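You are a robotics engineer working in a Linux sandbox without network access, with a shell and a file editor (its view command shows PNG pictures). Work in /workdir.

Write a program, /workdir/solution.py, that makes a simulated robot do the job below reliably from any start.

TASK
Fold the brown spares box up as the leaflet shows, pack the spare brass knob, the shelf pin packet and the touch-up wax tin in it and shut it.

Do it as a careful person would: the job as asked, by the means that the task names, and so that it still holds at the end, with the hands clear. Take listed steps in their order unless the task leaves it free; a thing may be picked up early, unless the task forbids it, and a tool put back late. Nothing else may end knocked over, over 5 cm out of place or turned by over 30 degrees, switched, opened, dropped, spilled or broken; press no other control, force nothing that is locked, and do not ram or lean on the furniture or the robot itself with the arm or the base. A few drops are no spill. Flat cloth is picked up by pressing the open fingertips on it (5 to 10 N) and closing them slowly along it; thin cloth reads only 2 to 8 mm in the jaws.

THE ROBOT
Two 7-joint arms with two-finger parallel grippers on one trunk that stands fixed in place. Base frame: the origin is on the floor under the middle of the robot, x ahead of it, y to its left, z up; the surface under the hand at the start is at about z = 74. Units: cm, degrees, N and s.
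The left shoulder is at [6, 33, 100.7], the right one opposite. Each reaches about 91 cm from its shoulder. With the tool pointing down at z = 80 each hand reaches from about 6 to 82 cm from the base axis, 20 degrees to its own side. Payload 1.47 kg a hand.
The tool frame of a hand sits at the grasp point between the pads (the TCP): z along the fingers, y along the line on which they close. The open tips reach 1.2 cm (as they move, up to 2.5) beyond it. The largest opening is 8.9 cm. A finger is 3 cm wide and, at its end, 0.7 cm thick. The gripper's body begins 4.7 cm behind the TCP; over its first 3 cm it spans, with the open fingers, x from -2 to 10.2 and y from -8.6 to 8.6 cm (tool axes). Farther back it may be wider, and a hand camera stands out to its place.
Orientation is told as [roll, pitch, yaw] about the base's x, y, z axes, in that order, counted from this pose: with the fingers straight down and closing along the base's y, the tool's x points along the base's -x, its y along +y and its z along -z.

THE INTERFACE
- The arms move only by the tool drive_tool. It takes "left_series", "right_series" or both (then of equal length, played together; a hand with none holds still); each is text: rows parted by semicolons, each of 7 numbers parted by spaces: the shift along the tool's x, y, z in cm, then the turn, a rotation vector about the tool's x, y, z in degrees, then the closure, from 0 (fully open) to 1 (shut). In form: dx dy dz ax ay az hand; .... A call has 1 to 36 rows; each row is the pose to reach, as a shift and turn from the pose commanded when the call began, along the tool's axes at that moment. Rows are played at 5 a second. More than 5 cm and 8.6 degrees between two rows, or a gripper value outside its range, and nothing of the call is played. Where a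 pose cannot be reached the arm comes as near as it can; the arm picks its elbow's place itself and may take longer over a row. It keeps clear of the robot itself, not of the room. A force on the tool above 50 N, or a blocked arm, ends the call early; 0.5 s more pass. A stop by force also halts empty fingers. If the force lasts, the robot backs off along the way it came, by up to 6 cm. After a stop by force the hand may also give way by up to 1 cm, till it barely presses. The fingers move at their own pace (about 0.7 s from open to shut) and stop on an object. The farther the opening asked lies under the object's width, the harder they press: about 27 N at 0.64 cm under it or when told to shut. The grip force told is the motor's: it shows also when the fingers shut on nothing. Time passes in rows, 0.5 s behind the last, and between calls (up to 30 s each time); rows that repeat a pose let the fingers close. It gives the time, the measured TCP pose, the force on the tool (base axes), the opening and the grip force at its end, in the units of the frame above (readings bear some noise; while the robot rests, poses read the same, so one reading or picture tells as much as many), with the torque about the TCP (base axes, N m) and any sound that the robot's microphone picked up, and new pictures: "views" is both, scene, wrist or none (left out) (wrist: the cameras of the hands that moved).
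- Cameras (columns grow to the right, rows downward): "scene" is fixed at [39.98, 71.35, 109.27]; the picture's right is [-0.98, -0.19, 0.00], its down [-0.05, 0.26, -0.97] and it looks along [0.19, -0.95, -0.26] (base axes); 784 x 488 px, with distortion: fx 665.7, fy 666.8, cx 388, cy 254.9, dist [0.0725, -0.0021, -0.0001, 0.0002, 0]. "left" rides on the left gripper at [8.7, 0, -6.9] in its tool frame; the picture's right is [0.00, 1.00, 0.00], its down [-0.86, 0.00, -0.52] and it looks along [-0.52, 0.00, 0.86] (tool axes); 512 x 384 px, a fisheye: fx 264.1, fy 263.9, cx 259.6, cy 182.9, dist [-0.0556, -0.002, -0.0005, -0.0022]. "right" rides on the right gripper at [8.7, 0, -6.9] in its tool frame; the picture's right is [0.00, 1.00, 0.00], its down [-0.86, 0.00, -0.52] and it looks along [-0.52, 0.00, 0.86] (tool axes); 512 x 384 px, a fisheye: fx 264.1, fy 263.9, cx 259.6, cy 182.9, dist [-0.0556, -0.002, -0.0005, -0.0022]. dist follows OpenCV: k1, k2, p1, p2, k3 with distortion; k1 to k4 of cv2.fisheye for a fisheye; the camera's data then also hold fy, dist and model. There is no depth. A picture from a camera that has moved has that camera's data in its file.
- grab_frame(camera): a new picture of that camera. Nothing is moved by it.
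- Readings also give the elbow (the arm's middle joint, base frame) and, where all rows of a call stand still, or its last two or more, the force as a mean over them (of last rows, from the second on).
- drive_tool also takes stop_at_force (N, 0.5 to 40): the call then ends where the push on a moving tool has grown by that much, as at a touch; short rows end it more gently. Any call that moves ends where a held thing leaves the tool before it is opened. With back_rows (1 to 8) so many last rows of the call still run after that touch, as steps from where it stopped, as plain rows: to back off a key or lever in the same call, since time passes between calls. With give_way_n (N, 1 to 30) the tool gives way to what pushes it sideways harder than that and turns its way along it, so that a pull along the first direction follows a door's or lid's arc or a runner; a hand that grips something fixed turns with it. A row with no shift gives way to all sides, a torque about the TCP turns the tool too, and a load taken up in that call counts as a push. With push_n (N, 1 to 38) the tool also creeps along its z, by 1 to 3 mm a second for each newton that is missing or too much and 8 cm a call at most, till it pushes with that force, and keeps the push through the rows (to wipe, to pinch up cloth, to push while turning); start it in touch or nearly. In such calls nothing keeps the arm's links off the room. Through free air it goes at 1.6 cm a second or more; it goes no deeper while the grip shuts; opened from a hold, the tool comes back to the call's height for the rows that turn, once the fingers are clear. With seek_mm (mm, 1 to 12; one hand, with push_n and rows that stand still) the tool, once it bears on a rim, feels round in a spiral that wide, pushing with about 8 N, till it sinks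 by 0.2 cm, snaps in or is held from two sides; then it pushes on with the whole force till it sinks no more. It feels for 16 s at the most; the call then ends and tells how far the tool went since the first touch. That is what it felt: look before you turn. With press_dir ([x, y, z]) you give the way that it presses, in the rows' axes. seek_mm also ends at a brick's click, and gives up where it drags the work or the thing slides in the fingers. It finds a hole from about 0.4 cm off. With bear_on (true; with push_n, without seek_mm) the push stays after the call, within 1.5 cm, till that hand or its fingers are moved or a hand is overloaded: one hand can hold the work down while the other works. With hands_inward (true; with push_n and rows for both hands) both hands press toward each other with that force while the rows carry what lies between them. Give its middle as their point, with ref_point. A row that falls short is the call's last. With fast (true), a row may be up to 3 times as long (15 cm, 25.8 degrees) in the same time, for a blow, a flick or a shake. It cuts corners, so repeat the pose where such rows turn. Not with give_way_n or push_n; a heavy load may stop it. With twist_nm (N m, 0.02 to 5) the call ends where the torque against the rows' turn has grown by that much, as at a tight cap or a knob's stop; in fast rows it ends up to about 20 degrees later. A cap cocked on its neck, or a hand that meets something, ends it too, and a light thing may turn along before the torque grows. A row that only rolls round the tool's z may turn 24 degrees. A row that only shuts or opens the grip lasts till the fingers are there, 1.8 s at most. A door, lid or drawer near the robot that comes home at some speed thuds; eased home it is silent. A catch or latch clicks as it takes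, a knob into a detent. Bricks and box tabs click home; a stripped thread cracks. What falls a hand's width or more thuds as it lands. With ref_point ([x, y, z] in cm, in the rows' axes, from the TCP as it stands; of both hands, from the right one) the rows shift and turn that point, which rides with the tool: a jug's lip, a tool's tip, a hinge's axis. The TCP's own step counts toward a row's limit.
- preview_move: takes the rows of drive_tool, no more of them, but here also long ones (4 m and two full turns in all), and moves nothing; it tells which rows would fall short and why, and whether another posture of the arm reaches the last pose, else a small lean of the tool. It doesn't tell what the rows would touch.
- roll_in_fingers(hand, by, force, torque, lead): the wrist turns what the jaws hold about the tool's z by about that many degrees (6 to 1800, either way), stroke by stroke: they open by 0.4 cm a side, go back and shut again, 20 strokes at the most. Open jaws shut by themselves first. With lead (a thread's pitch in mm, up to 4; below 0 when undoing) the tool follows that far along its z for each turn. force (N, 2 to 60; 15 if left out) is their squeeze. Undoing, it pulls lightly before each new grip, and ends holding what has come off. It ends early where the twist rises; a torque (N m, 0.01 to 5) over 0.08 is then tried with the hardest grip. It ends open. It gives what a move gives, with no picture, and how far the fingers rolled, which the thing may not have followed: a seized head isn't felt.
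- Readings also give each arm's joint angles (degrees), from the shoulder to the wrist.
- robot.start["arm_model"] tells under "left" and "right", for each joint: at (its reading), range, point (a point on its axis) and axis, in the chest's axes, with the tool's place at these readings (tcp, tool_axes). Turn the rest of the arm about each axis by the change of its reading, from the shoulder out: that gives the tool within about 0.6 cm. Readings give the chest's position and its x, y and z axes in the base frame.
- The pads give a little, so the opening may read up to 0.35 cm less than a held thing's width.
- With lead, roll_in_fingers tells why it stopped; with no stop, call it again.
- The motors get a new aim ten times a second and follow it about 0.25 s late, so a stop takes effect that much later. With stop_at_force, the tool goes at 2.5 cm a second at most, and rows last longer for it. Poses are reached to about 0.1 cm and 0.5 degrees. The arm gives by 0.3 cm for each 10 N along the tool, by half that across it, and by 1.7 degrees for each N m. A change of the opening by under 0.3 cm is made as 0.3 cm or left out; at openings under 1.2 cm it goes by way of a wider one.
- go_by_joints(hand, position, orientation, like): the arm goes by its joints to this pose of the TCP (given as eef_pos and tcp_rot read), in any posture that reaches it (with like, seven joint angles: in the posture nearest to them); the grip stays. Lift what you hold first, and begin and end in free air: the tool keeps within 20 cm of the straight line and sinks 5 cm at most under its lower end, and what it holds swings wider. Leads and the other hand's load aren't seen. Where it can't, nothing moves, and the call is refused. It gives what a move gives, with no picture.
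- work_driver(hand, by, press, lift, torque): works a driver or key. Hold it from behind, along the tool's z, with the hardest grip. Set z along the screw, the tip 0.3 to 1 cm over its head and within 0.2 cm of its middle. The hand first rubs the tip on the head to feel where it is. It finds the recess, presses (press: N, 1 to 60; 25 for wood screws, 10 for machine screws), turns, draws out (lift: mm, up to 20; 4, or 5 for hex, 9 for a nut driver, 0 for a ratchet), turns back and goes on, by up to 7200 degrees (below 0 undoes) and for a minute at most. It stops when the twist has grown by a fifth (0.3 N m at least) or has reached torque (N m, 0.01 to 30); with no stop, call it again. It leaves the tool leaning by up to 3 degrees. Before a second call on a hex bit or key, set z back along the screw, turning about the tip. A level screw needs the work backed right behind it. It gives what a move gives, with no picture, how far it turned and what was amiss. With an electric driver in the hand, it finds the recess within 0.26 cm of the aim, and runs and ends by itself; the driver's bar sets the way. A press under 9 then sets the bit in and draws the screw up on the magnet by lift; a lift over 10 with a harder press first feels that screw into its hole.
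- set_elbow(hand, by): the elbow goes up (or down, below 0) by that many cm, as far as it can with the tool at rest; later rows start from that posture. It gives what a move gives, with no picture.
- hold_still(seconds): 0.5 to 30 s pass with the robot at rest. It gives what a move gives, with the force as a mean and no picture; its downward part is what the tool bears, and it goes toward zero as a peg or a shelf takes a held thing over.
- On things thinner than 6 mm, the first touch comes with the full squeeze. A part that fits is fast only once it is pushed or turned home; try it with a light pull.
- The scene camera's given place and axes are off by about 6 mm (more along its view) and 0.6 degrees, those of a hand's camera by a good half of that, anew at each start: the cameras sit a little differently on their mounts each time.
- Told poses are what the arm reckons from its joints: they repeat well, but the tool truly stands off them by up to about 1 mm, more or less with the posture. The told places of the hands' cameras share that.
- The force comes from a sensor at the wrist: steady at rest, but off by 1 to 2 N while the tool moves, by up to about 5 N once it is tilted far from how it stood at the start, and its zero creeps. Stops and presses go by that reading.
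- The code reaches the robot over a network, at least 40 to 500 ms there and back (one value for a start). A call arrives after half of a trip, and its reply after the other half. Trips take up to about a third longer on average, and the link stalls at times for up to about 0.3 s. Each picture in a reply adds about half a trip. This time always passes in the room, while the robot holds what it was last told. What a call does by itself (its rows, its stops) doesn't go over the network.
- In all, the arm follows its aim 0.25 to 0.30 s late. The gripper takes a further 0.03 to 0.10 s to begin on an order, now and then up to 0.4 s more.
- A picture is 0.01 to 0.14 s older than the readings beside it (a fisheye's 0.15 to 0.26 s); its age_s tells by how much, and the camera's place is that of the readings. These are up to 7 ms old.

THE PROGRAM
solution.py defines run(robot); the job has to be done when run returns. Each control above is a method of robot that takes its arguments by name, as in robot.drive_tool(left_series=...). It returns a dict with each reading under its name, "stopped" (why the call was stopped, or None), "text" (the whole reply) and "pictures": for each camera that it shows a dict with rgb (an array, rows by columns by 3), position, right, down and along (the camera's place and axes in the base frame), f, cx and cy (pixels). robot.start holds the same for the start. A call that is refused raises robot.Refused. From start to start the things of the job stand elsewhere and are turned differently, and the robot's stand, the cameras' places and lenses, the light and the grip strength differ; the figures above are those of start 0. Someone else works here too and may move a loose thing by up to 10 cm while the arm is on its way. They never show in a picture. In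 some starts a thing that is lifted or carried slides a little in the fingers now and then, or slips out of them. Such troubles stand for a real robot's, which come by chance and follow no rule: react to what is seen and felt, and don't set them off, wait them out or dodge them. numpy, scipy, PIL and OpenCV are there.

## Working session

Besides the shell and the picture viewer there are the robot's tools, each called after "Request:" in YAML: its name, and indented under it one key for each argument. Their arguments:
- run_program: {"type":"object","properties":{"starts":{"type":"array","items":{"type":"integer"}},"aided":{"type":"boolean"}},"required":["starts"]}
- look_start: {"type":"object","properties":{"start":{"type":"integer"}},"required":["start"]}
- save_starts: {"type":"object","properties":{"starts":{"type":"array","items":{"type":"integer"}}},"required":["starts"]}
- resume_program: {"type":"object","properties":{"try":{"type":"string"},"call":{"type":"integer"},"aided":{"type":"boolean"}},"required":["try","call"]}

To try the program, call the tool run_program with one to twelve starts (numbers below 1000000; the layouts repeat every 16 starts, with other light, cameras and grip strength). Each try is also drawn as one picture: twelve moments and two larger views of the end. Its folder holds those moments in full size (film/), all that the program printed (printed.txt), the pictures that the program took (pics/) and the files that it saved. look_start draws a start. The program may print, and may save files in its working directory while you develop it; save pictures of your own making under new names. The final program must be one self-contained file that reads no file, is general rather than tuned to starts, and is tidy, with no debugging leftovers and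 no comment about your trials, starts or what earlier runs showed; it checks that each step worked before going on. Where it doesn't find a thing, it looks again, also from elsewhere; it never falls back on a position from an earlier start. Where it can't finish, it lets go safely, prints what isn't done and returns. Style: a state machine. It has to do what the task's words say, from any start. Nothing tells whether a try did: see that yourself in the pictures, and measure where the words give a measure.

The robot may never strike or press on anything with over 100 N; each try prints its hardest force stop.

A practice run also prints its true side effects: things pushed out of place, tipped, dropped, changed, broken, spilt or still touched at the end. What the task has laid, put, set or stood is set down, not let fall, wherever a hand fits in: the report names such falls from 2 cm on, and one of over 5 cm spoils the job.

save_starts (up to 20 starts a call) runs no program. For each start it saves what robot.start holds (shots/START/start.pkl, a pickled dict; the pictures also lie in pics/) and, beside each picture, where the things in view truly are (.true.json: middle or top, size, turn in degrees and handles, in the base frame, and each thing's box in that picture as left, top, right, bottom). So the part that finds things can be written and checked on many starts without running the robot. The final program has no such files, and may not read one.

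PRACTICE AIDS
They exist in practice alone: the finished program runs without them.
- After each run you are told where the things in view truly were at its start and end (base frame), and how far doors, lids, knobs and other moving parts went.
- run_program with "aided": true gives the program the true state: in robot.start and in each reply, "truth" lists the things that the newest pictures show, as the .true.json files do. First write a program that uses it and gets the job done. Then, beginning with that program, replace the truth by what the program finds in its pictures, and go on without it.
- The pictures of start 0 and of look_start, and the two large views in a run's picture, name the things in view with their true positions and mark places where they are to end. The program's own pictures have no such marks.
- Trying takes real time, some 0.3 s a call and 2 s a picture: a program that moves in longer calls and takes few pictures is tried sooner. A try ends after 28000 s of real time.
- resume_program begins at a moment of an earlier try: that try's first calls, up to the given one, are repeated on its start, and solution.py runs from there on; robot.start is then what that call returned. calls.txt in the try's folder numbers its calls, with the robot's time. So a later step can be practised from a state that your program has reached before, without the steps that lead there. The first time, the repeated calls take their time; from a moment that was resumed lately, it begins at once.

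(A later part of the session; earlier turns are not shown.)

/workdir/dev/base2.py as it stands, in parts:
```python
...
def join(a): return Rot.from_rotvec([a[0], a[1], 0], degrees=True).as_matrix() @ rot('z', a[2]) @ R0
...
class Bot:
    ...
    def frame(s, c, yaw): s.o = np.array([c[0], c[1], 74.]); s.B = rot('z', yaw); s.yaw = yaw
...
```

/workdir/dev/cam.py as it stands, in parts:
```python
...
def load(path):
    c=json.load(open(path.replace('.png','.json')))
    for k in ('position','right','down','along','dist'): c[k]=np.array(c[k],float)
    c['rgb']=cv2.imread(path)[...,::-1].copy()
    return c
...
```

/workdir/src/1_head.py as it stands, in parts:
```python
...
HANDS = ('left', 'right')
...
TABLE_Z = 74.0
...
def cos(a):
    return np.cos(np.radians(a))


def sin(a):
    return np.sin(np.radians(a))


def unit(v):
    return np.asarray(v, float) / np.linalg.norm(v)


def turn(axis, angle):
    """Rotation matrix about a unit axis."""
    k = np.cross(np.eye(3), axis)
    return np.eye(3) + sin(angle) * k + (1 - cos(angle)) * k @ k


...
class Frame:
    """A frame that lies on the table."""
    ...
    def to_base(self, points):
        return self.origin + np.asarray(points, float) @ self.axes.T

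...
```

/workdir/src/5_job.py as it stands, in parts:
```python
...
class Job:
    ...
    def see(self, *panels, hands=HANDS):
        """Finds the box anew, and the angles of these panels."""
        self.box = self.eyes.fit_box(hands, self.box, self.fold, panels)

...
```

View /workdir/v/a.png

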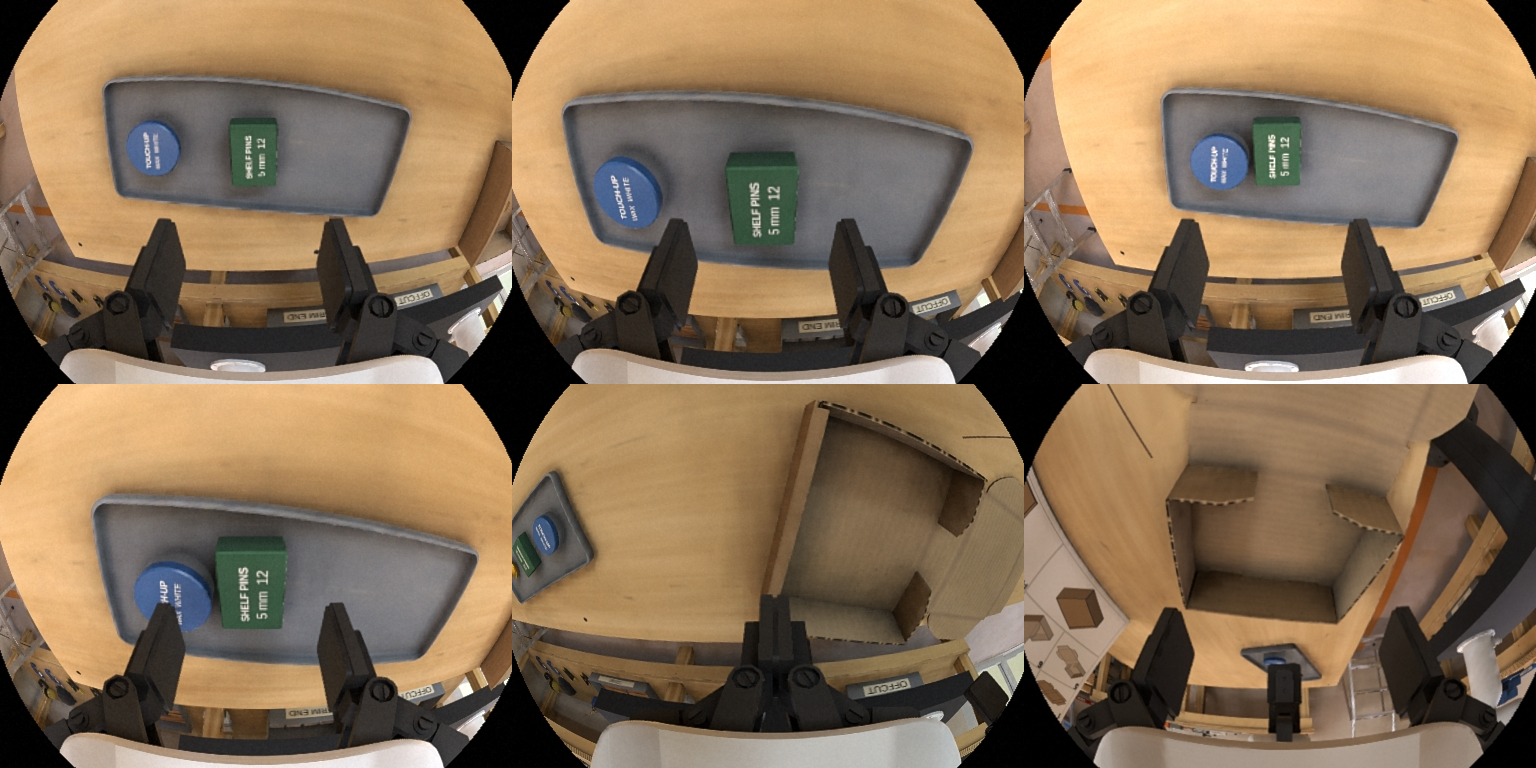

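```bash
cd /workdir
cat dev/cam.py; python3 - <<'E'
import json
R=json.load(open('/workdir/runs/043_start1/see.json'))
print(R[0]['cams']['left'])
for r in R: print(r['n'],r['kind'][:3],r['state'][:12],list(r['cams'])[0][0]+str(len(r['cams'])),r.get('panels',''),end=' | ')
E
```

```text
import json, numpy as np, cv2
def load(path):
    c=json.load(open(path.replace('.png','.json')))
    for k in ('position','right','down','along','dist'): c[k]=np.array(c[k],float)
    c['rgb']=cv2.imread(path)[...,::-1].copy()
    return c
def project(c,P):
    P=np.asarray(P,float); d=P-c['position']
    x,y,z=d@c['right'],d@c['down'],d@c['along']
    k=c['dist']
    if c['model']=='fisheye':
        r=np.hypot(x,y); t=np.arctan2(r,z); t2=t*t
        s=t*(1+t2*(k[0]+t2*(k[1]+t2*(k[2]+t2*k[3]))))/np.maximum(r,1e-9)
        u,v=x*s,y*s
    else:
        x=x/z;y=y/z;r2=x*x+y*y; s=1+r2*(k[0]+r2*(k[1]+r2*k[4]))
        u=x*s+2*k[2]*x*y+k[3]*(r2+2*x*x); v=y*s+k[2]*(r2+2*y*y)+2*k[3]*x*y
    return np.stack([c['cx']+c['f']*u,c['cy']+c['fy']*v],-1)
def ray(c,uv):
    uv=np.asarray(uv,float); u=(uv[...,0]-c['cx'])/c['f']; v=(uv[...,1]-c['cy'])/c['fy']; k=c['dist']
    if c['model']=='fisheye':
        r=np.hypot(u,v); t=r.copy()
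        for _ in range(10):
            t2=t*t; t=r/(1+t2*(k[0]+t2*(k[1]+t2*(k[2]+t2*k[3]))))
        s=np.sin(t)/np.maximum(r,1e-9); x,y,z=u*s,v*s,np.cos(t)
    else:
        x,y=u.copy(),v.copy()
        for _ in range(10):
            r2=x*x+y*y; s=1+r2*(k[0]+r2*(k[1]+r2*k[4])); x=u/s;y=v/s
        z=np.ones_like(x)
    d=x[...,None]*c['right']+y[...,None]*c['down']+z[...,None]*c['along']
    return d/np.linalg.norm(d,axis=-1,keepdims=True)
def rect(c,o,ex,ey,xr,yr,res):
    xs=np.arange(xr[0],xr[1],1/res); ys=np.arange(yr[0],yr[1],1/res)
    P=np.asarray(o)+xs[None,:,None]*np.asarray(ex)+ys[:,None,None]*np.asarray(ey)
    uv=project(c,P).astype(np.float32)
    return cv2.remap(c['rgb'],uv[...,0],uv[...,1],cv2.INTER_CUBIC)
{'position': [33.28, 22.04, 108.91], 'right': [0.0005, 1.0, -0.0002], 'down': [0.8549, -0.0002, 0.5188], 'along': [0.5188, -0.0005, -0.8549], 'f': 264.1, 'cx': 259.6, 'cy': 182.9, 'fy': 263.9, 'dist': [-0.0556, -0.002, -0.0005, -0.0022], 'model': 'fisheye', 'age_s': 0.205}
1 sur survey l2  | 2 fit slide_blank l2 [] | 3 fit slide_blank l2 [] | 4 cal calibrate l1  | 5 cal calibrate l1  | 6 cal calibrate l1  | 7 cal calibrate r1  | 8 cal calibrate r1  | 9 cal calibrate r1  | 10 fit start_sides l2 [] | 11 fit start_sides l2 ['near side', 'far side'] | 12 fit fold_sides l2 [] | 13 fit fold_sides l2 ['near side'] | 14 fit fold_sides l2 ['far side'] | 15 fit fold_front_e l2 [] | 16 fit fold_front_e l2 ['near front ear', 'near side'] | 17 fit fold_front_e l2 ['far front ear', 'far side'] | 18 fit fold_back_ea l2 [] | 19 fit fold_back_ea l2 ['near back ear', 'near side'] | 20 fit fold_back_ea l2 ['far back ear', 'far side'] | 21 fit raise_front l2 [] | 22 fit raise_front l2 ['front wall', 'wall top', 'inner wall'] | 23 fit roll_front l2 [] | 24 fit roll_front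 l2 [] | 25 fit lock_front l2 [] | 26 fit lock_front l2 [] | 27 fit raise_back l2 [] | 28 fit raise_back l2 ['back wall', 'lid'] | 29 fit crease_wings l2 ['back wall', 'far wing'] | 30 fit crease_wings l2 ['back wall', 'near wing'] | 31 fit crease_flap l2 ['back wall', 'lid flap'] | 32 spa pack l1  | 33 spa pack l1  | 34 spa pack l1  | 35 spa pack l1  | 36 spa pack l1  | 37 spa pack l1  | 38 spa pack l1  | 39 spa pack l1  | 40 spa pack l1  | 41 fit close_wings l2 ['back wall'] | 42 fit close_wings l2 ['lid', 'lid flap'] | 43 fit tuck_flap l2 ['lid'] | 
```

```bash
cd /workdir && cat > src/3_box.py <<'E'

# ---------------------------------------------------------------- the box and the spares

CARD = 0.3
SIDE_HINGE, SIDE_EDGE, EAR_HINGE, EAR_END = 8.15, 12.97, 6.82, -12.67
FRONT_HINGE, TOP_HINGE, INNER_HINGE, FRONT_EDGE = -7.17, -11.98, -12.65, -17.25
BACK_HINGE, LID_HINGE, FLAP_HINGE, FLAP_EDGE, WING_HINGE = 7.16, 11.96, 25.25, 29.15, 7.67
LID_LENGTH = FLAP_HINGE - LID_HINGE
WALL_TOP = 5.11
NEAR, FAR, FRONT, BACK = 1, -1, -1, 1


def side_name(sx):
    return ('near' if sx == NEAR else 'far') + ' side'


def ear_name(sx, sy):
    return ('near' if sx == NEAR else 'far') + (' back' if sy == BACK else ' front') + ' ear'


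def wing_name(sx):
    return ('near' if sx == NEAR else 'far') + ' wing'


Panel = namedtuple('Panel', 'parent outward outline cut')


def make_panels():
    """The blank's panels, parents first. An outline is convex and begins with the panel's own
    crease; `cut` numbers those of its edges that are cut."""
    panels = {}

    def add(name, parent, outward, outline, cut):
        panels[name] = Panel(parent, outward, np.array(outline, float), cut)

    def strip(half, first, last, end=None):
        return [(-half, first), (half, first), (end or half, last), (-(end or half), last)]

    add('floor', None, Y, strip(SIDE_HINGE, FRONT_HINGE, BACK_HINGE), ())
    add('front wall', 'floor', -Y, strip(8.0, FRONT_HINGE, TOP_HINGE), (1, 3))
    add('wall top', 'front wall', -Y, strip(7.9, TOP_HINGE, INNER_HINGE), (1, 3))
    add('inner wall', 'wall top', -Y, strip(7.8, INNER_HINGE, FRONT_EDGE), (1, 2, 3))
    add('back wall', 'floor', Y, strip(8.0, BACK_HINGE, LID_HINGE), (1, 3))
    add('lid', 'back wall', Y, strip(WING_HINGE, LID_HINGE, FLAP_HINGE), ())
    add('lid flap', 'lid', Y, strip(7.3, FLAP_HINGE, FLAP_EDGE, 6.1), (1, 2, 3))
    for sx in (NEAR, FAR):
        add(side_name(sx), 'floor', sx * X, [(sx * x, y) for y, x in strip(EAR_HINGE, SIDE_HINGE, SIDE_EDGE)], (2,))
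        for sy, end in ((FRONT, -EAR_END), (BACK, 12.2)):
            corners = [(8.45, EAR_HINGE), (12.9, EAR_HINGE), (12.9, end - 2), (11.9, end), (8.45, end)]
            add(ear_name(sx, sy), side_name(sx), sy * Y, [(sx * x, sy * y) for x, y in corners], (1, 2, 3, 4))
        corners = [(0.65, 0), (12.3, 0), (11, 3.7), (4.9, 3.7), (3, 2.7), (1.5, 1.4)]
        add(wing_name(sx), 'lid', sx * X, [(sx * (WING_HINGE + d), LID_HINGE + s) for s, d in corners], (1, 2, 3, 4, 5))
    return panels


PANELS = make_panels()


def place_panels(box, fold):
    """For each panel the turn and shift that take the flat blank's points to the base frame."""
    placed = {'floor': (box.axes, box.origin + CARD / 2 * Z)}
    for name, panel in PANELS.items():
        if panel.parent:
            R, shift = placed[panel.parent]
            hinge, bend = np.array([*panel.outline[0], 0]), turn(np.cross(panel.outward, Z), fold[name])
            placed[name] = (R @ bend, shift + R @ (hinge - bend @ hinge))
    return placed


def front_point(wall, beta, along, top=None):
    """Y and Z of a point on the inner wall's outer face, `along` from its crease. The front wall
    stands at `wall`; the wall top and the inner wall are bent from it by `beta` together."""
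    top = min(90, 0.65 * beta) if top is None else top
    y, z = FRONT_HINGE, CARD / 2
    for length, angle in ((FRONT_HINGE - TOP_HINGE, wall), (TOP_HINGE - INNER_HINGE, wall + top),
                          (along, wall + beta)):
        y, z = y - length * cos(angle), z + length * sin(angle)
    return y - CARD / 2 * sin(wall + beta), z - CARD / 2 * cos(wall + beta)


def lid_axes(back, lid):
    """The middle of the lid's hinge, the direction along the lid, and its inner face's normal."""
    wall, slope = LID_HINGE - BACK_HINGE, back + lid
    return (np.array([0, BACK_HINGE + wall * cos(back), CARD / 2 + wall * sin(back)]),
            np.array([0, cos(slope), sin(slope)]), np.array([0, -sin(slope), cos(slope)]))


Spare = namedtuple('Spare', 'width length height spot hand_yaw')
SPARES = {
    'spare brass knob': Spare(3.0, 3.0, 2.8, (0.2, -2.9), 90),
    'shelf pin packet': Spare(3.4, 5.0, 1.8, (3.8, 1.2), 180),
    'touch-up wax tin': Spare(4.5, 4.5, 1.9, (-3.9, 0.5), 180),
}
DISH_FLOOR = 0.4
E
cat > src/4a_fit.py <<'E'

# ---------------------------------------------------------------- pictures and the box's edges

def disc(size):
    return cv2.getStructuringElement(cv2.MORPH_ELLIPSE, (size, size))


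def sample(image, pixels):
    """An image's values at pixels that come as an array of rows by columns by 2."""
    return cv2.remap(image, pixels.astype(np.float32), None, cv2.INTER_LINEAR, borderValue=0)


def edge_strength(tone, normal):
    """From 0 to 1: how clear an edge across this direction is."""
    slope = sum(cv2.Sobel(tone, -1, *order, scale=1 / 8) * float(part) for order, part in zip(((1, 0), (0, 1)), normal))
    square = (slope ** 2).sum(axis=2)
    return square / (square + 0.025 ** 2)


class Picture:
    """A picture of a hand's fisheye camera. `mount` corrects the camera's told place and axes."""

    def __init__(self, hand, data, mount):
        self.hand, self.mount, self.rgb = hand, mount, data['rgb']
        self.told = np.array(data['position']), np.array([data['right'], data['down'], data['along']])
        self.focal, self.centre = np.array([data['f'], data['fy']]), np.array([data['cx'], data['cy']])
        self.lens = [*data['dist'][::-1], 1]
        red, green, blue = np.log(cv2.GaussianBlur(self.rgb.astype(np.float32), (0, 0), 0.8) + 12).transpose(2, 0, 1)
        self.tone = np.dstack([(red + green + blue) / 3, 1.5 * (red - green), 1.5 * (green - blue)])
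        self.dark = cv2.morphologyEx((self.rgb.max(axis=2) < 62).astype(np.uint8) & (red - blue < 0.3), cv2.MORPH_OPEN, disc(7))
        foreign = cv2.morphologyEx((red - blue < 0.2).astype(np.uint8), cv2.MORPH_OPEN, disc(7))
        self.usable = 1 - cv2.dilate(self.dark | foreign, disc(9)).astype(np.float32)

    def camera(self, mount=None):
        mount = self.mount if mount is None else mount
        position, axes = self.told
        return position + mount[:3] @ axes, Rotation.from_rotvec(mount[3:], degrees=True).as_matrix() @ axes

    def project(self, points, mount=None):
        position, axes = self.camera(mount)
        ray = (points - position) @ axes.T
        off = np.linalg.norm(ray[..., :2], axis=-1, keepdims=True) + 1e-9
        angle = np.arctan2(off, ray[..., 2:])
        radius = np.where(angle < 1.15, angle * np.polyval(self.lens, angle ** 2), 3)
        return self.centre + self.focal * radius * ray[..., :2] / off

    def from_above(self, image, corner, size, cell, height):
        """The image as seen straight from above on a level; rows run along y, columns along x."""
        x, y = np.meshgrid(*(corner[k] + cell * np.arange(size) for k in (0, 1)))
        return sample(image, self.project(np.dstack([x, y, np.full_like(x, TABLE_Z + height)])))


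class Edges:
    """Points along those edges of the folded blank that a picture can show."""

    def __init__(self, picture, box, fold, names=PANELS, spacing=0.5):
        placed, eye = place_panels(box, fold), picture.camera()[0]
        parts = [(name, *part) for name in names for part in self.lines(name, fold[name])]
        owners, points, along = [], [], []
        for name, a, b, normals in parts:
            R, shift = placed[name]
            count = max(1, int(np.linalg.norm(b - a) / spacing))
            row = a + (b - a) * (np.arange(count)[:, None] + 0.5) / count
            row = row[(((eye - shift) @ R - row) @ np.array(normals).T).max(axis=1) > 0]
            owners += [name] * len(row)
            points.append(row)
            along.append(np.tile(unit(b - a), (len(row), 1)))
        self.owners, self.flat, self.along = np.array(owners), np.vstack(points), np.vstack(along)
        self.keep(~self.hidden(placed, eye))

    @staticmethod
    def lines(name, angle):
        """Ends of a panel's edges on the flat blank, with the normals of the faces that meet there."""
        panel = PANELS[name]
        corners = np.pad(panel.outline, ((0, 0), (0, 1)))
        for k in panel.cut:
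            a, b = corners[k], corners[(k + 1) % len(corners)]
            rim = np.cross(unit(b - a), Z)
            rim *= np.sign(rim @ (a - corners.mean(axis=0)))
            for face in (Z, -Z):
                yield a + CARD / 2 * face, b + CARD / 2 * face, (face, rim)
        if angle > 12:
            between = cos(angle / 2) * Z + sin(angle / 2) * panel.outward
            for offset in (CARD / 2 / cos(angle / 2) * between, -CARD / 2 * between):
                parent_face = cos(angle) * Z + sin(angle) * panel.outward
                faces = (between,) if offset[2] > 0 else (-Z, -parent_face)
                yield corners[0] + offset, corners[1] + offset, faces

    def keep(self, chosen):
        self.owners, self.flat, self.along = self.owners[chosen], self.flat[chosen], self.along[chosen]

    def points(self, placed, step=0.0):
        points = self.flat + step * self.along
        for name in set(self.owners):
            mine, (R, shift) = self.owners == name, placed[name]
            points[mine] = points[mine] @ R.T + shift
        return points

    def hidden(self, placed, eye):
        points = self.points(placed)
        hidden = np.zeros(len(points), bool)
        for name, (R, shift) in placed.items():
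            start, sight = (points - shift) @ R, (eye - points) @ R
            sight /= np.linalg.norm(sight, axis=1, keepdims=True)
            corners = PANELS[name].outline
            sides = np.roll(corners, -1, axis=0) - corners
            for level in (CARD / 2, -CARD / 2):
                way = (level - start[:, 2]) / (sight[:, 2] + 1e-9)
                hit = (start + way[:, None] * sight)[:, None, :2] - corners
                side = sides[:, 0] * hit[..., 1] - sides[:, 1] * hit[..., 0]
                hidden |= (way > 0.12) & ((side > 0).all(axis=1) | (side < 0).all(axis=1)) & (self.owners != name)
        return hidden

    def profiles(self, picture, placed, offsets):
        """Keeps the points that fall on usable parts of the picture. Tells their pixels, the edges'
        normals there, and the picture's slope across each edge at these offsets from it."""
        pixels = picture.project(self.points(placed))
        along = picture.project(self.points(placed, 0.1)) - pixels
        length = np.linalg.norm(along, axis=1)
        chosen = (sample(picture.usable, pixels[:, None])[:, 0] > 0.99) & (length > 0.15) if len(pixels) else []
        self.keep(chosen)
        if not len(self.flat):
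            return None
        pixels, along = pixels[chosen], along[chosen] / length[chosen, None]
        normals = along[:, ::-1] * [-1, 1]
        across = pixels[:, None] + offsets[:, None] * normals[:, None]
        slope = sum(side * sample(picture.tone, across + step * along[:, None] + side * normals[:, None])
                    for side in (-1, 1) for step in (-3, -1.5, 0, 1.5, 3)) / 10
        return pixels, normals, np.linalg.norm(slope, axis=2)


def clearness(slope):
    return slope ** 2 / (slope ** 2 + 0.015 ** 2)


def edge_support(pictures, box, fold, names=PANELS, within=1.5):
    """For each visible edge point of these panels, how clear an edge the pictures show there."""
    found = [np.zeros(0)]
    for picture in pictures:
        seen = Edges(picture, box, fold, names).profiles(picture, place_panels(box, fold), np.linspace(-within, within, 5))
        if seen:
            found.append(clearness(seen[2].max(axis=1)))
    return np.concatenate(found)


def refine(pictures, box, fold, spread, blurs=(3.0, 1.5), mounts=None):
    """Fits the box's place, the panels' angles (`spread` tells how far each may be off) and, if
    asked, the cameras' mounts, by drawing the model's edges toward those in the pictures."""
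    names, hands = list(spread), list(mounts or ())
    first = np.concatenate([[box.x, box.y, box.yaw], [fold[name] for name in names], np.zeros(6 * len(hands))])
    doubt = np.concatenate([[3, 3, 10], list(spread.values()), np.tile([0.3] * 3 + [0.4] * 3, len(hands))])
    offsets = np.arange(-10, 10.1, 0.5)

    def unpack(v):
        return Frame(*v[:3]), Counter({**fold, **dict(zip(names, v[3:]))}), dict(zip(hands, v[3 + len(names):].reshape(-1, 6)))

    values = first.copy()
    for blur in blurs:
        nudged = [unpack(values + 0.02 * step) for step in np.eye(len(values))]
        nudged = [(place_panels(b, f), m) for b, f, m in nudged]
        box, now, corrected = unpack(values)
        gains, peaks = [], []
        for picture in pictures:
            picture.mount = corrected.get(picture.hand, picture.mount)
            edges = Edges(picture, box, now)
            seen = edges.profiles(picture, place_panels(box, now), offsets)
            if seen:
                pixels, normals, slope = seen
                gains.append(np.column_stack([((picture.project(edges.points(placed), m.get(picture.hand)) - pixels)
                                               * normals).sum(axis=1) / 0.02 for placed, m in nudged]))
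                top = (slope >= np.roll(slope, 1, axis=1)) & (slope > np.roll(slope, -1, axis=1))
                peaks.append(top * clearness(slope) * slope / (slope.max(axis=1, keepdims=True) + 1e-6))
        if not gains:
            break
        gain, peak, change = np.vstack(gains), np.vstack(peaks), np.zeros(len(values))
        for width in np.geomspace(blur, blur / 2, 8):
            pull = peak * np.exp(-0.5 * ((offsets - (gain @ change)[:, None]) / width) ** 2)
            total = pull.sum(axis=1)
            weight = total / (total + 0.15) / 3 ** 2
            change = np.linalg.solve((gain.T * weight) @ gain + np.diag(doubt ** -2.0),
                                     gain.T @ (weight * (pull @ offsets) / (total + 1e-9)) + (first - values) / doubt ** 2)
        values += change
    box, now, corrected = unpack(values)
    if mounts:
        mounts.update(corrected)
    return box, now
E
cat > dev/vis.py <<'E'
import json,glob,time,sys
exec(''.join(open('/workdir/src/'+f).read() for f in ('1_head.py','2_arms.py','3_box.py','4a_fit.py')))
import os
if os.path.exists('/workdir/src/4b_eyes.py'): exec(open('/workdir/src/4b_eyes.py').read())
np.set_printoptions(precision=2,suppress=True,linewidth=200)
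def load(run): return json.load(open('/workdir/runs/%s/see.json'%run))
def datas(run,r):
    z=np.load('/workdir/runs/%s/see%03d.npz'%(run,r['n'])); return {h:dict(c,rgb=z[h]) for h,c in r['cams'].items()}
def pics(run,r,mounts=None): return [Picture(h,d,(mounts or {}).get(h,np.zeros(6))) for h,d in datas(run,r).items()]
def overlay(p,box,fold,k=2,mask=False):
    im=cv2.resize(p.rgb[...,::-1],None,fx=k,fy=k,interpolation=cv2.INTER_CUBIC).copy()
    if mask: im[cv2.resize(p.usable,None,fx=k,fy=k)<0.5,0]=200
    e=Edges(p,box,fold)
    for u,v in p.project(e.points(place_panels(box,fold))): cv2.circle(im,(int(round((u+.5)*k-.5)),int(round((v+.5)*k-.5))),1,(0,255,0),-1)
    return im
E
cat > dev/t.py <<'E'
exec(open('/workdir/dev/vis.py').read())
for run in sorted(glob.glob('runs/043*')):
    run=run[5:]; R=[r for r in load(run) if r['kind']=='calib']; P=[p for r in R for p in pics(run,r)]
    t=time.time(); M={h:np.zeros(6) for h in HANDS}; b0=Frame(*R[0]['box'])
    b,f=refine(P,Frame(b0.x+.3,b0.y-.2,b0.yaw+.5),Counter(),{},(6,3,1.5,1.2),M)
    print(run,np.array([b.x-b0.x,b.y-b0.y,b.yaw-b0.yaw]),M['left'],M['right'],'%.2f %.1fs'%(edge_support(P,b,f).mean(),time.time()-t))
    if run=='043_start6':
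        ims=[]
        for p in (P[0],P[3]):
            p.mount=M[p.hand]; k=32
            x,y=np.meshgrid(np.arange(-18.5,30.5,1/k),np.arange(-14,14,1/k)[::-1]); im=sample(p.rgb,p.project(b.to_base(np.dstack([y,x,np.full_like(x,.3)]))))[...,::-1].copy(); ims.append(im)
        im=np.hstack([ims[0][:,:22*k],ims[1][:,22*k:]]); im=cv2.convertScaleAbs(im,alpha=1.8,beta=-110)
        for pn in PANELS.values():
            for c in pn.outline: cv2.circle(im,(int((c[1]+18.5)*k),int((14-c[0])*k)-1),2,(0,0,255),-1)
        cv2.imwrite('v/a.png',im)
E
python3 dev/t.py
```

```text
043_start1 [ 0.08  0.07 -0.02] [-0.37 -0.16  0.16  0.32  0.13  0.03] [-0.08  0.04 -0.04  0.19  0.12 -0.12] 0.91 0.3s
043_start13 [0.01 0.05 0.2 ] [ 0.25  0.   -0.07  0.4   0.13  0.14] [-0.41  0.02 -0.33 -0.17  0.41  0.2 ] 0.90 0.3s
043_start14 [0.13 0.14 0.08] [-0.21 -0.08 -0.23  0.47 -0.05 -0.22] [ 0.05  0.33  0.59 -0.09 -0.05  0.05] 0.93 0.3s
043_start5 [ 0.08  0.09 -0.16] [ 0.17 -0.05 -0.19  0.35 -0.38  0.12] [-0.01  0.31  1.07  0.12  0.17 -0.23] 0.91 0.3s
043_start6 [-0.    0.12  0.06] [ 0.34 -0.02  0.65  0.52 -0.46  0.11] [ 0.49  0.06  0.   -0.26  0.07 -0.01] 0.93 0.3s
043_start9 [-0.01  0.08  0.28] [-0.12 -0.42  0.22  0.34 -0.2   0.03] [ 0.06 -0.06 -0.09 -0.15  0.09 -0.07] 0.93 0.3s
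```

View /workdir/v/a.png

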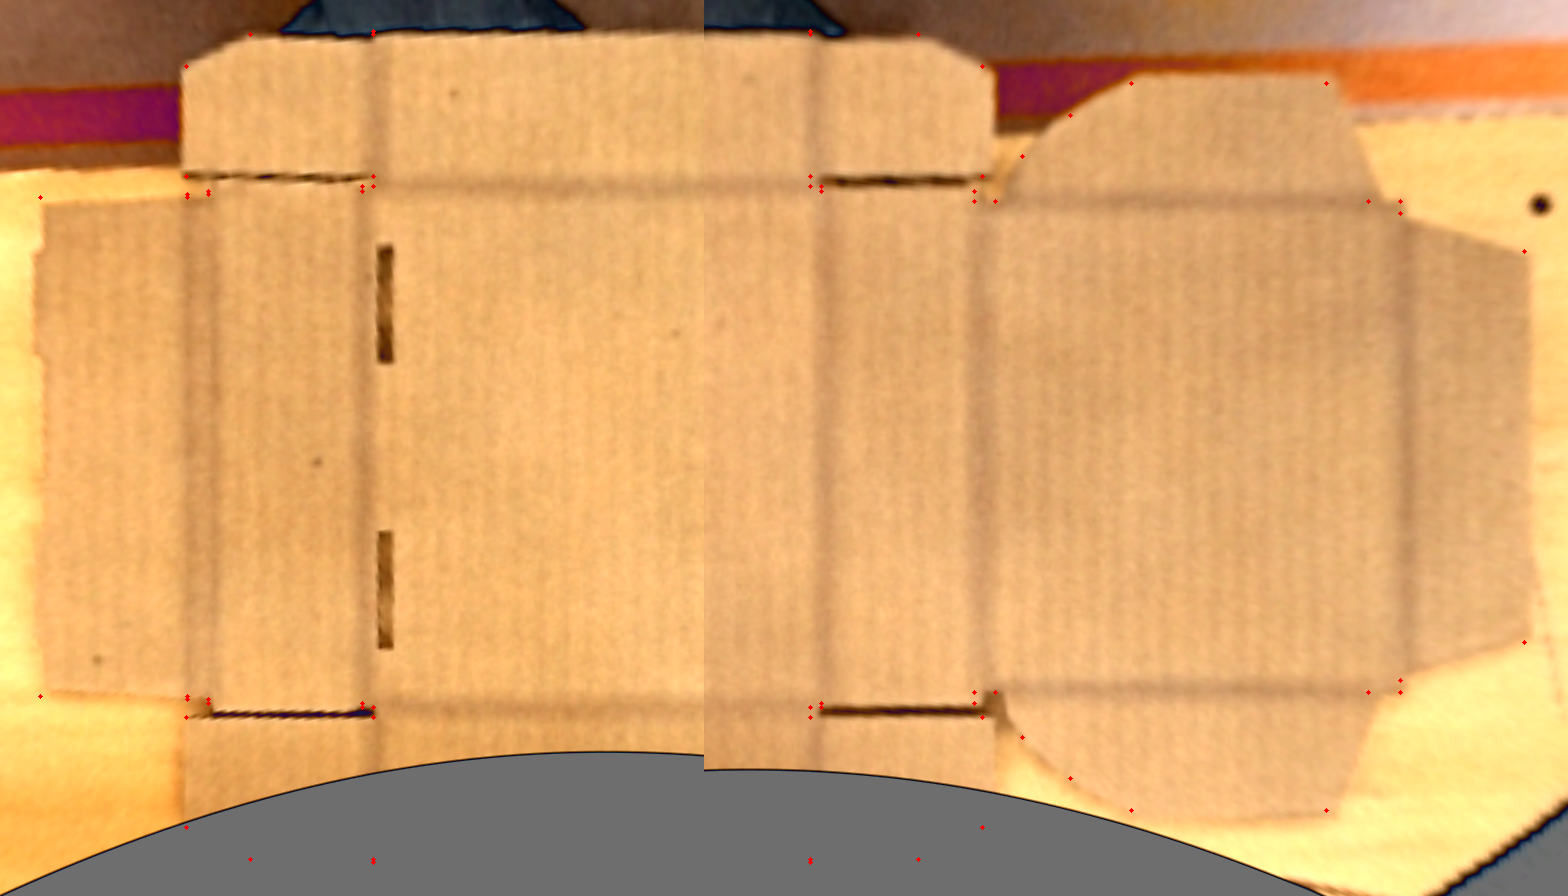

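```bash
cd /workdir && ls && wc -l src/* dev/* && cat src/1_head.py src/2_arms.py
```

```text
dev
mk.sh
pics
runs
shots
solution.py
src
start0
v
   102 src/1_head.py
   134 src/2_arms.py
    94 src/3_box.py
   186 src/4a_fit.py
   671 src/5_job.py
    25 dev/base0.py
   102 dev/base1.py
   112 dev/base2.py
    37 dev/cam.py
    65 dev/dry.py
    42 dev/hooks.py
    28 dev/kin.py
   159 dev/steps.py
   159 dev/steps_v1.py
    15 dev/t.py
    23 dev/top.py
    61 dev/truth_eyes.py
    15 dev/vis.py
     2 dev/x.py
  2032 total
"""Folds the spares box as its leaflet shows, packs the three spares in it and shuts it.

Units are cm, degrees and N. Most poses are given in the box frame: its origin lies on the
table under the middle of the box's floor, X points to the near side wall, Y to the lid, Z up.
"""
from collections import Counter, namedtuple

import cv2
import numpy as np
from scipy.spatial.transform import Rotation

HANDS = ('left', 'right')
X, Y, Z = np.eye(3)
TOOL_DOWN = np.diag([-1.0, 1.0, -1.0])
OPEN = 8.88
FINGER_HALF = 1.5       # half a finger's width
SHUT_HALF = 0.53        # half the thickness of the two shut fingertips
SHOULDER = {'left': np.array([6, 33, 100.7]), 'right': np.array([6, -33, 100.7])}
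TABLE_Z = 74.0

Pose = namedtuple('Pose', 'p R gap')


class Setback(Exception):
    """A step did not work."""


# ---------------------------------------------------------------- geometry

def cos(a):
    return np.cos(np.radians(a))


def sin(a):
    return np.sin(np.radians(a))


def unit(v):
    return np.asarray(v, float) / np.linalg.norm(v)


def turn(axis, angle):
    """Rotation matrix about a unit axis."""
    k = np.cross(np.eye(3), axis)
    return np.eye(3) + sin(angle) * k + (1 - cos(angle)) * k @ k


def angle_between(a, b):
    return np.degrees(np.arccos(np.clip((np.trace(a.T @ b) - 1) / 2, -1, 1)))


def wrap(angle, period=360):
    return (angle + period / 2) % period - period / 2


def attitude(yaw=0, lean=0, nod=0):
    """Tool axes with the fingers down and the camera at `yaw` from X; the hand then leans
    toward -Y by `lean` and toward X by `nod`."""
    return turn(Y, nod) @ turn(X, lean) @ turn(Z, yaw + 180) @ TOOL_DOWN


def tool_axes(x, z):
    return np.column_stack([x, np.cross(z, x), z])


def finger_toward(R, direction):
    """Which finger (+1 or -1 along the tool's y) lies toward a direction."""
    return 1 if R[:, 1] @ direction > 0 else -1


def tip_length(gap):
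    """How far the fingertips reach beyond the TCP; they swing forward as they shut."""
    return np.sqrt(5.5 ** 2 - (3.5465 - (OPEN - gap) / 2) ** 2) - 3.0039


def wrist_reach(hand, tcp, R):
    """How far the arm's wrist joint is from its shoulder with the tool in this pose."""
    flange = tcp - 24.6 * R[:, 2] - SHOULDER[hand]
    along = flange @ R[:, 2]
    return np.hypot(along, np.linalg.norm(flange - along * R[:, 2]) - 7.6)


class Frame:
    """A frame that lies on the table."""

    def __init__(self, x, y, yaw):
        self.x, self.y, self.yaw = x, y, yaw
        self.origin = np.array([x, y, TABLE_Z])
        self.axes = turn(Z, yaw)

    def to_base(self, points):
        return self.origin + np.asarray(points, float) @ self.axes.T

    def from_base(self, points):
        return (np.asarray(points, float) - self.origin) @ self.axes

    def pose(self, tip, R, gap=0, finger=0, dx=0, dy=0):
        """The tool pose that puts a point of the fingertips at `tip`: the middle between them,
        or the inner face of one finger, shifted by dx and dy along the tool's axes."""
        R = self.axes @ R
        return Pose(self.to_base(tip) - R @ [dx, finger * gap / 2 + dy, tip_length(gap)], R, gap)


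# ---------------------------------------------------------------- the arms

class Arms:
    """Turns lists of poses into drive_tool rows, and keeps track of what was commanded."""

    LOWEST_YAW = {'left': -45, 'right': -315}       # each wrist turns one round from here
    GIVE = np.array([0.018, 0.018, 0.035])          # cm per N along the tool's axes

    def __init__(self, robot):
        self.robot = robot
        self.reply = robot.start
        self.aim = {hand: self.measured(hand) for hand in HANDS}
        self.zero = {hand: np.zeros(3) for hand in HANDS}
        self.clicks = 0

    def measured(self, hand):
        R = Rotation.from_euler('xyz', self.reply[hand + '_tcp_rot'], degrees=True).as_matrix()
        return Pose(np.array(self.reply[hand + '_eef_pos']), R @ TOOL_DOWN,
                    self.reply[hand + '_finger_gap'])

    def force(self, hand):
        return np.array(self.reply[hand + '_ft_force']) - self.zero[hand]

    def tip(self, hand, finger=0, dx=0):
        p, R, gap = self.measured(hand)
        return p + R @ [dx, finger * gap / 2, tip_length(gap)]

    def shifted(self, hand, by, gap=None):
        p, R, held = self.aim[hand]
        return Pose(p + by, R, held if gap is None else gap)

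    def swing_and_yaw(self, hand, R):
        """Splits an attitude into the tool's tilt and its yaw within the wrist's range."""
        axis = np.cross(-Z, R[:, 2])
        size = np.linalg.norm(axis)
        swing = axis / max(size, 1e-9) * np.arctan2(size, -R[2, 2])
        flat = Rotation.from_rotvec(-swing).as_matrix() @ R @ TOOL_DOWN
        yaw, low = np.degrees(np.arctan2(flat[1, 0], flat[0, 0])), self.LOWEST_YAW[hand]
        return np.array([*np.degrees(swing[:2]), (yaw - low) % 360 + low])

    def rows(self, hand, way, step, turn_step):
        """Fills in the poses between those of a way."""
        def attitude_of(a):
            swing = Rotation.from_rotvec([a[0], a[1], 0], degrees=True).as_matrix()
            return swing @ turn(Z, a[2]) @ TOOL_DOWN

        rows, last = [], self.aim[hand]
        for pose in [way] if isinstance(way, Pose) else way:
            a, b = self.swing_and_yaw(hand, last.R), self.swing_and_yaw(hand, pose.R)
            spin = np.linalg.norm((b - a)[:2]) + abs((b - a)[2])
            n = int(max(1, np.ceil(np.linalg.norm(pose.p - last.p) / step), np.ceil(spin / turn_step)))
            rows += [Pose(last.p + t * (pose.p - last.p), attitude_of(a + t * (b - a)),
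                          last.gap + t * (pose.gap - last.gap)) for t in np.arange(1, n + 1) / n]
            last = pose
        return rows

    def series(self, hand, rows):
        p0, R0, _ = self.aim[hand]
        closure = lambda gap: np.interp(gap, [0, 0.8, 2.21, 4.4, 6.69, OPEN], [1, 0.9, 0.75, 0.5, 0.25, 0])
        numbers = ([*R0.T @ (p - p0), *Rotation.from_matrix(R0.T @ R).as_rotvec(degrees=True), closure(gap)]
                   for p, R, gap in rows)
        return ';'.join(' '.join(f'{v:.4f}' for v in row) for row in numbers)

    def drive(self, ways, step=3.5, turn_step=8.0, **options):
        """Plays a way (a pose or a list of poses) for each hand named; tells why it was stopped."""
        ways = {hand: self.rows(hand, way, step, turn_step) for hand, way in ways.items()}
        count = max(map(len, ways.values()))
        ways = {hand: rows + rows[-1:] * (count - len(rows)) for hand, rows in ways.items()}
        first = 0
        while first < count:
            end = min(count, first + 36)
            while any(angle_between(self.aim[hand].R, pose.R) > 165
                      for hand in ways for pose in ways[hand][first:end]):
                end -= 1
            series = {hand + '_series': self.series(hand, ways[hand][first:end]) for hand in ways}
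            self.reply = self.robot.drive_tool(**series, views='none', **options)
            self.clicks += self.reply['text'].count('click')
            stopped = self.reply['stopped']
            for hand in ways:
                last = ways[hand][end - 1]
                self.aim[hand] = self.measured(hand)._replace(gap=last.gap) if stopped else last
            if stopped and 'left the tool' in stopped:
                first += max(1, int(stopped.split('row ')[1].split()[0].strip(':,')) - 1)
            elif stopped:
                return stopped
            else:
                first = end
        return None

    def work(self, ways, **options):
        """A move in touch with the card, which has to run to its end."""
        stopped = self.drive(ways, **options)
        if stopped:
            raise Setback(f'a move was stopped: {stopped}')

    def travel(self, ways, **options):
        """A move that ends in free air, where the aim and the force's zero are taken anew."""
        self.work(ways, **options)
        for hand in ways:
            self.settle(hand)

    def settle(self, hand):
        self.aim[hand] = self.measured(hand)._replace(gap=self.aim[hand].gap)
        self.zero[hand] = np.array(self.reply[hand + '_ft_force'])

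    def press(self, hand, direction, force, way=None, rows=5, **options):
        """Keeps up a push along a direction, on the spot or along a way."""
        aim = self.aim[hand]
        self.work({hand: way or [aim] * rows}, push_n=force,
                  press_dir=list(aim.R.T @ unit(direction)), **options)
        p, R, _ = self.measured(hand)
        self.aim[hand] = self.aim[hand]._replace(p=p - R @ (self.GIVE * (R.T @ self.force(hand))))

    def bear_down(self, hand, force):
        """Leaves a hand pressing straight down, without the side force that its give brings."""
        self.press(hand, -Z, 0.4 * force, bear_on=True)
        for gain in (0.068, 0.045):
            relief = self.shifted(hand, gain * self.force(hand) * [1, 1, 0])
            self.press(hand, -Z, force, [relief] * 5, bear_on=True)

    def rise(self, hand, height, gap=None):
        lift = max(0.1, TABLE_Z + height - self.tip(hand)[2])
        self.travel({hand: self.shifted(hand, lift * Z, gap)})

    def repose(self, hand, pose, like):
        rpy = Rotation.from_matrix(pose.R @ TOOL_DOWN).as_euler('xyz', degrees=True)
        self.reply = self.robot.go_by_joints(hand=hand, position=pose.p.tolist(),
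                                             orientation=rpy.tolist(), like=like)
        self.settle(hand)

    def wait(self, seconds):
        self.reply = self.robot.hold_still(seconds=seconds)
```

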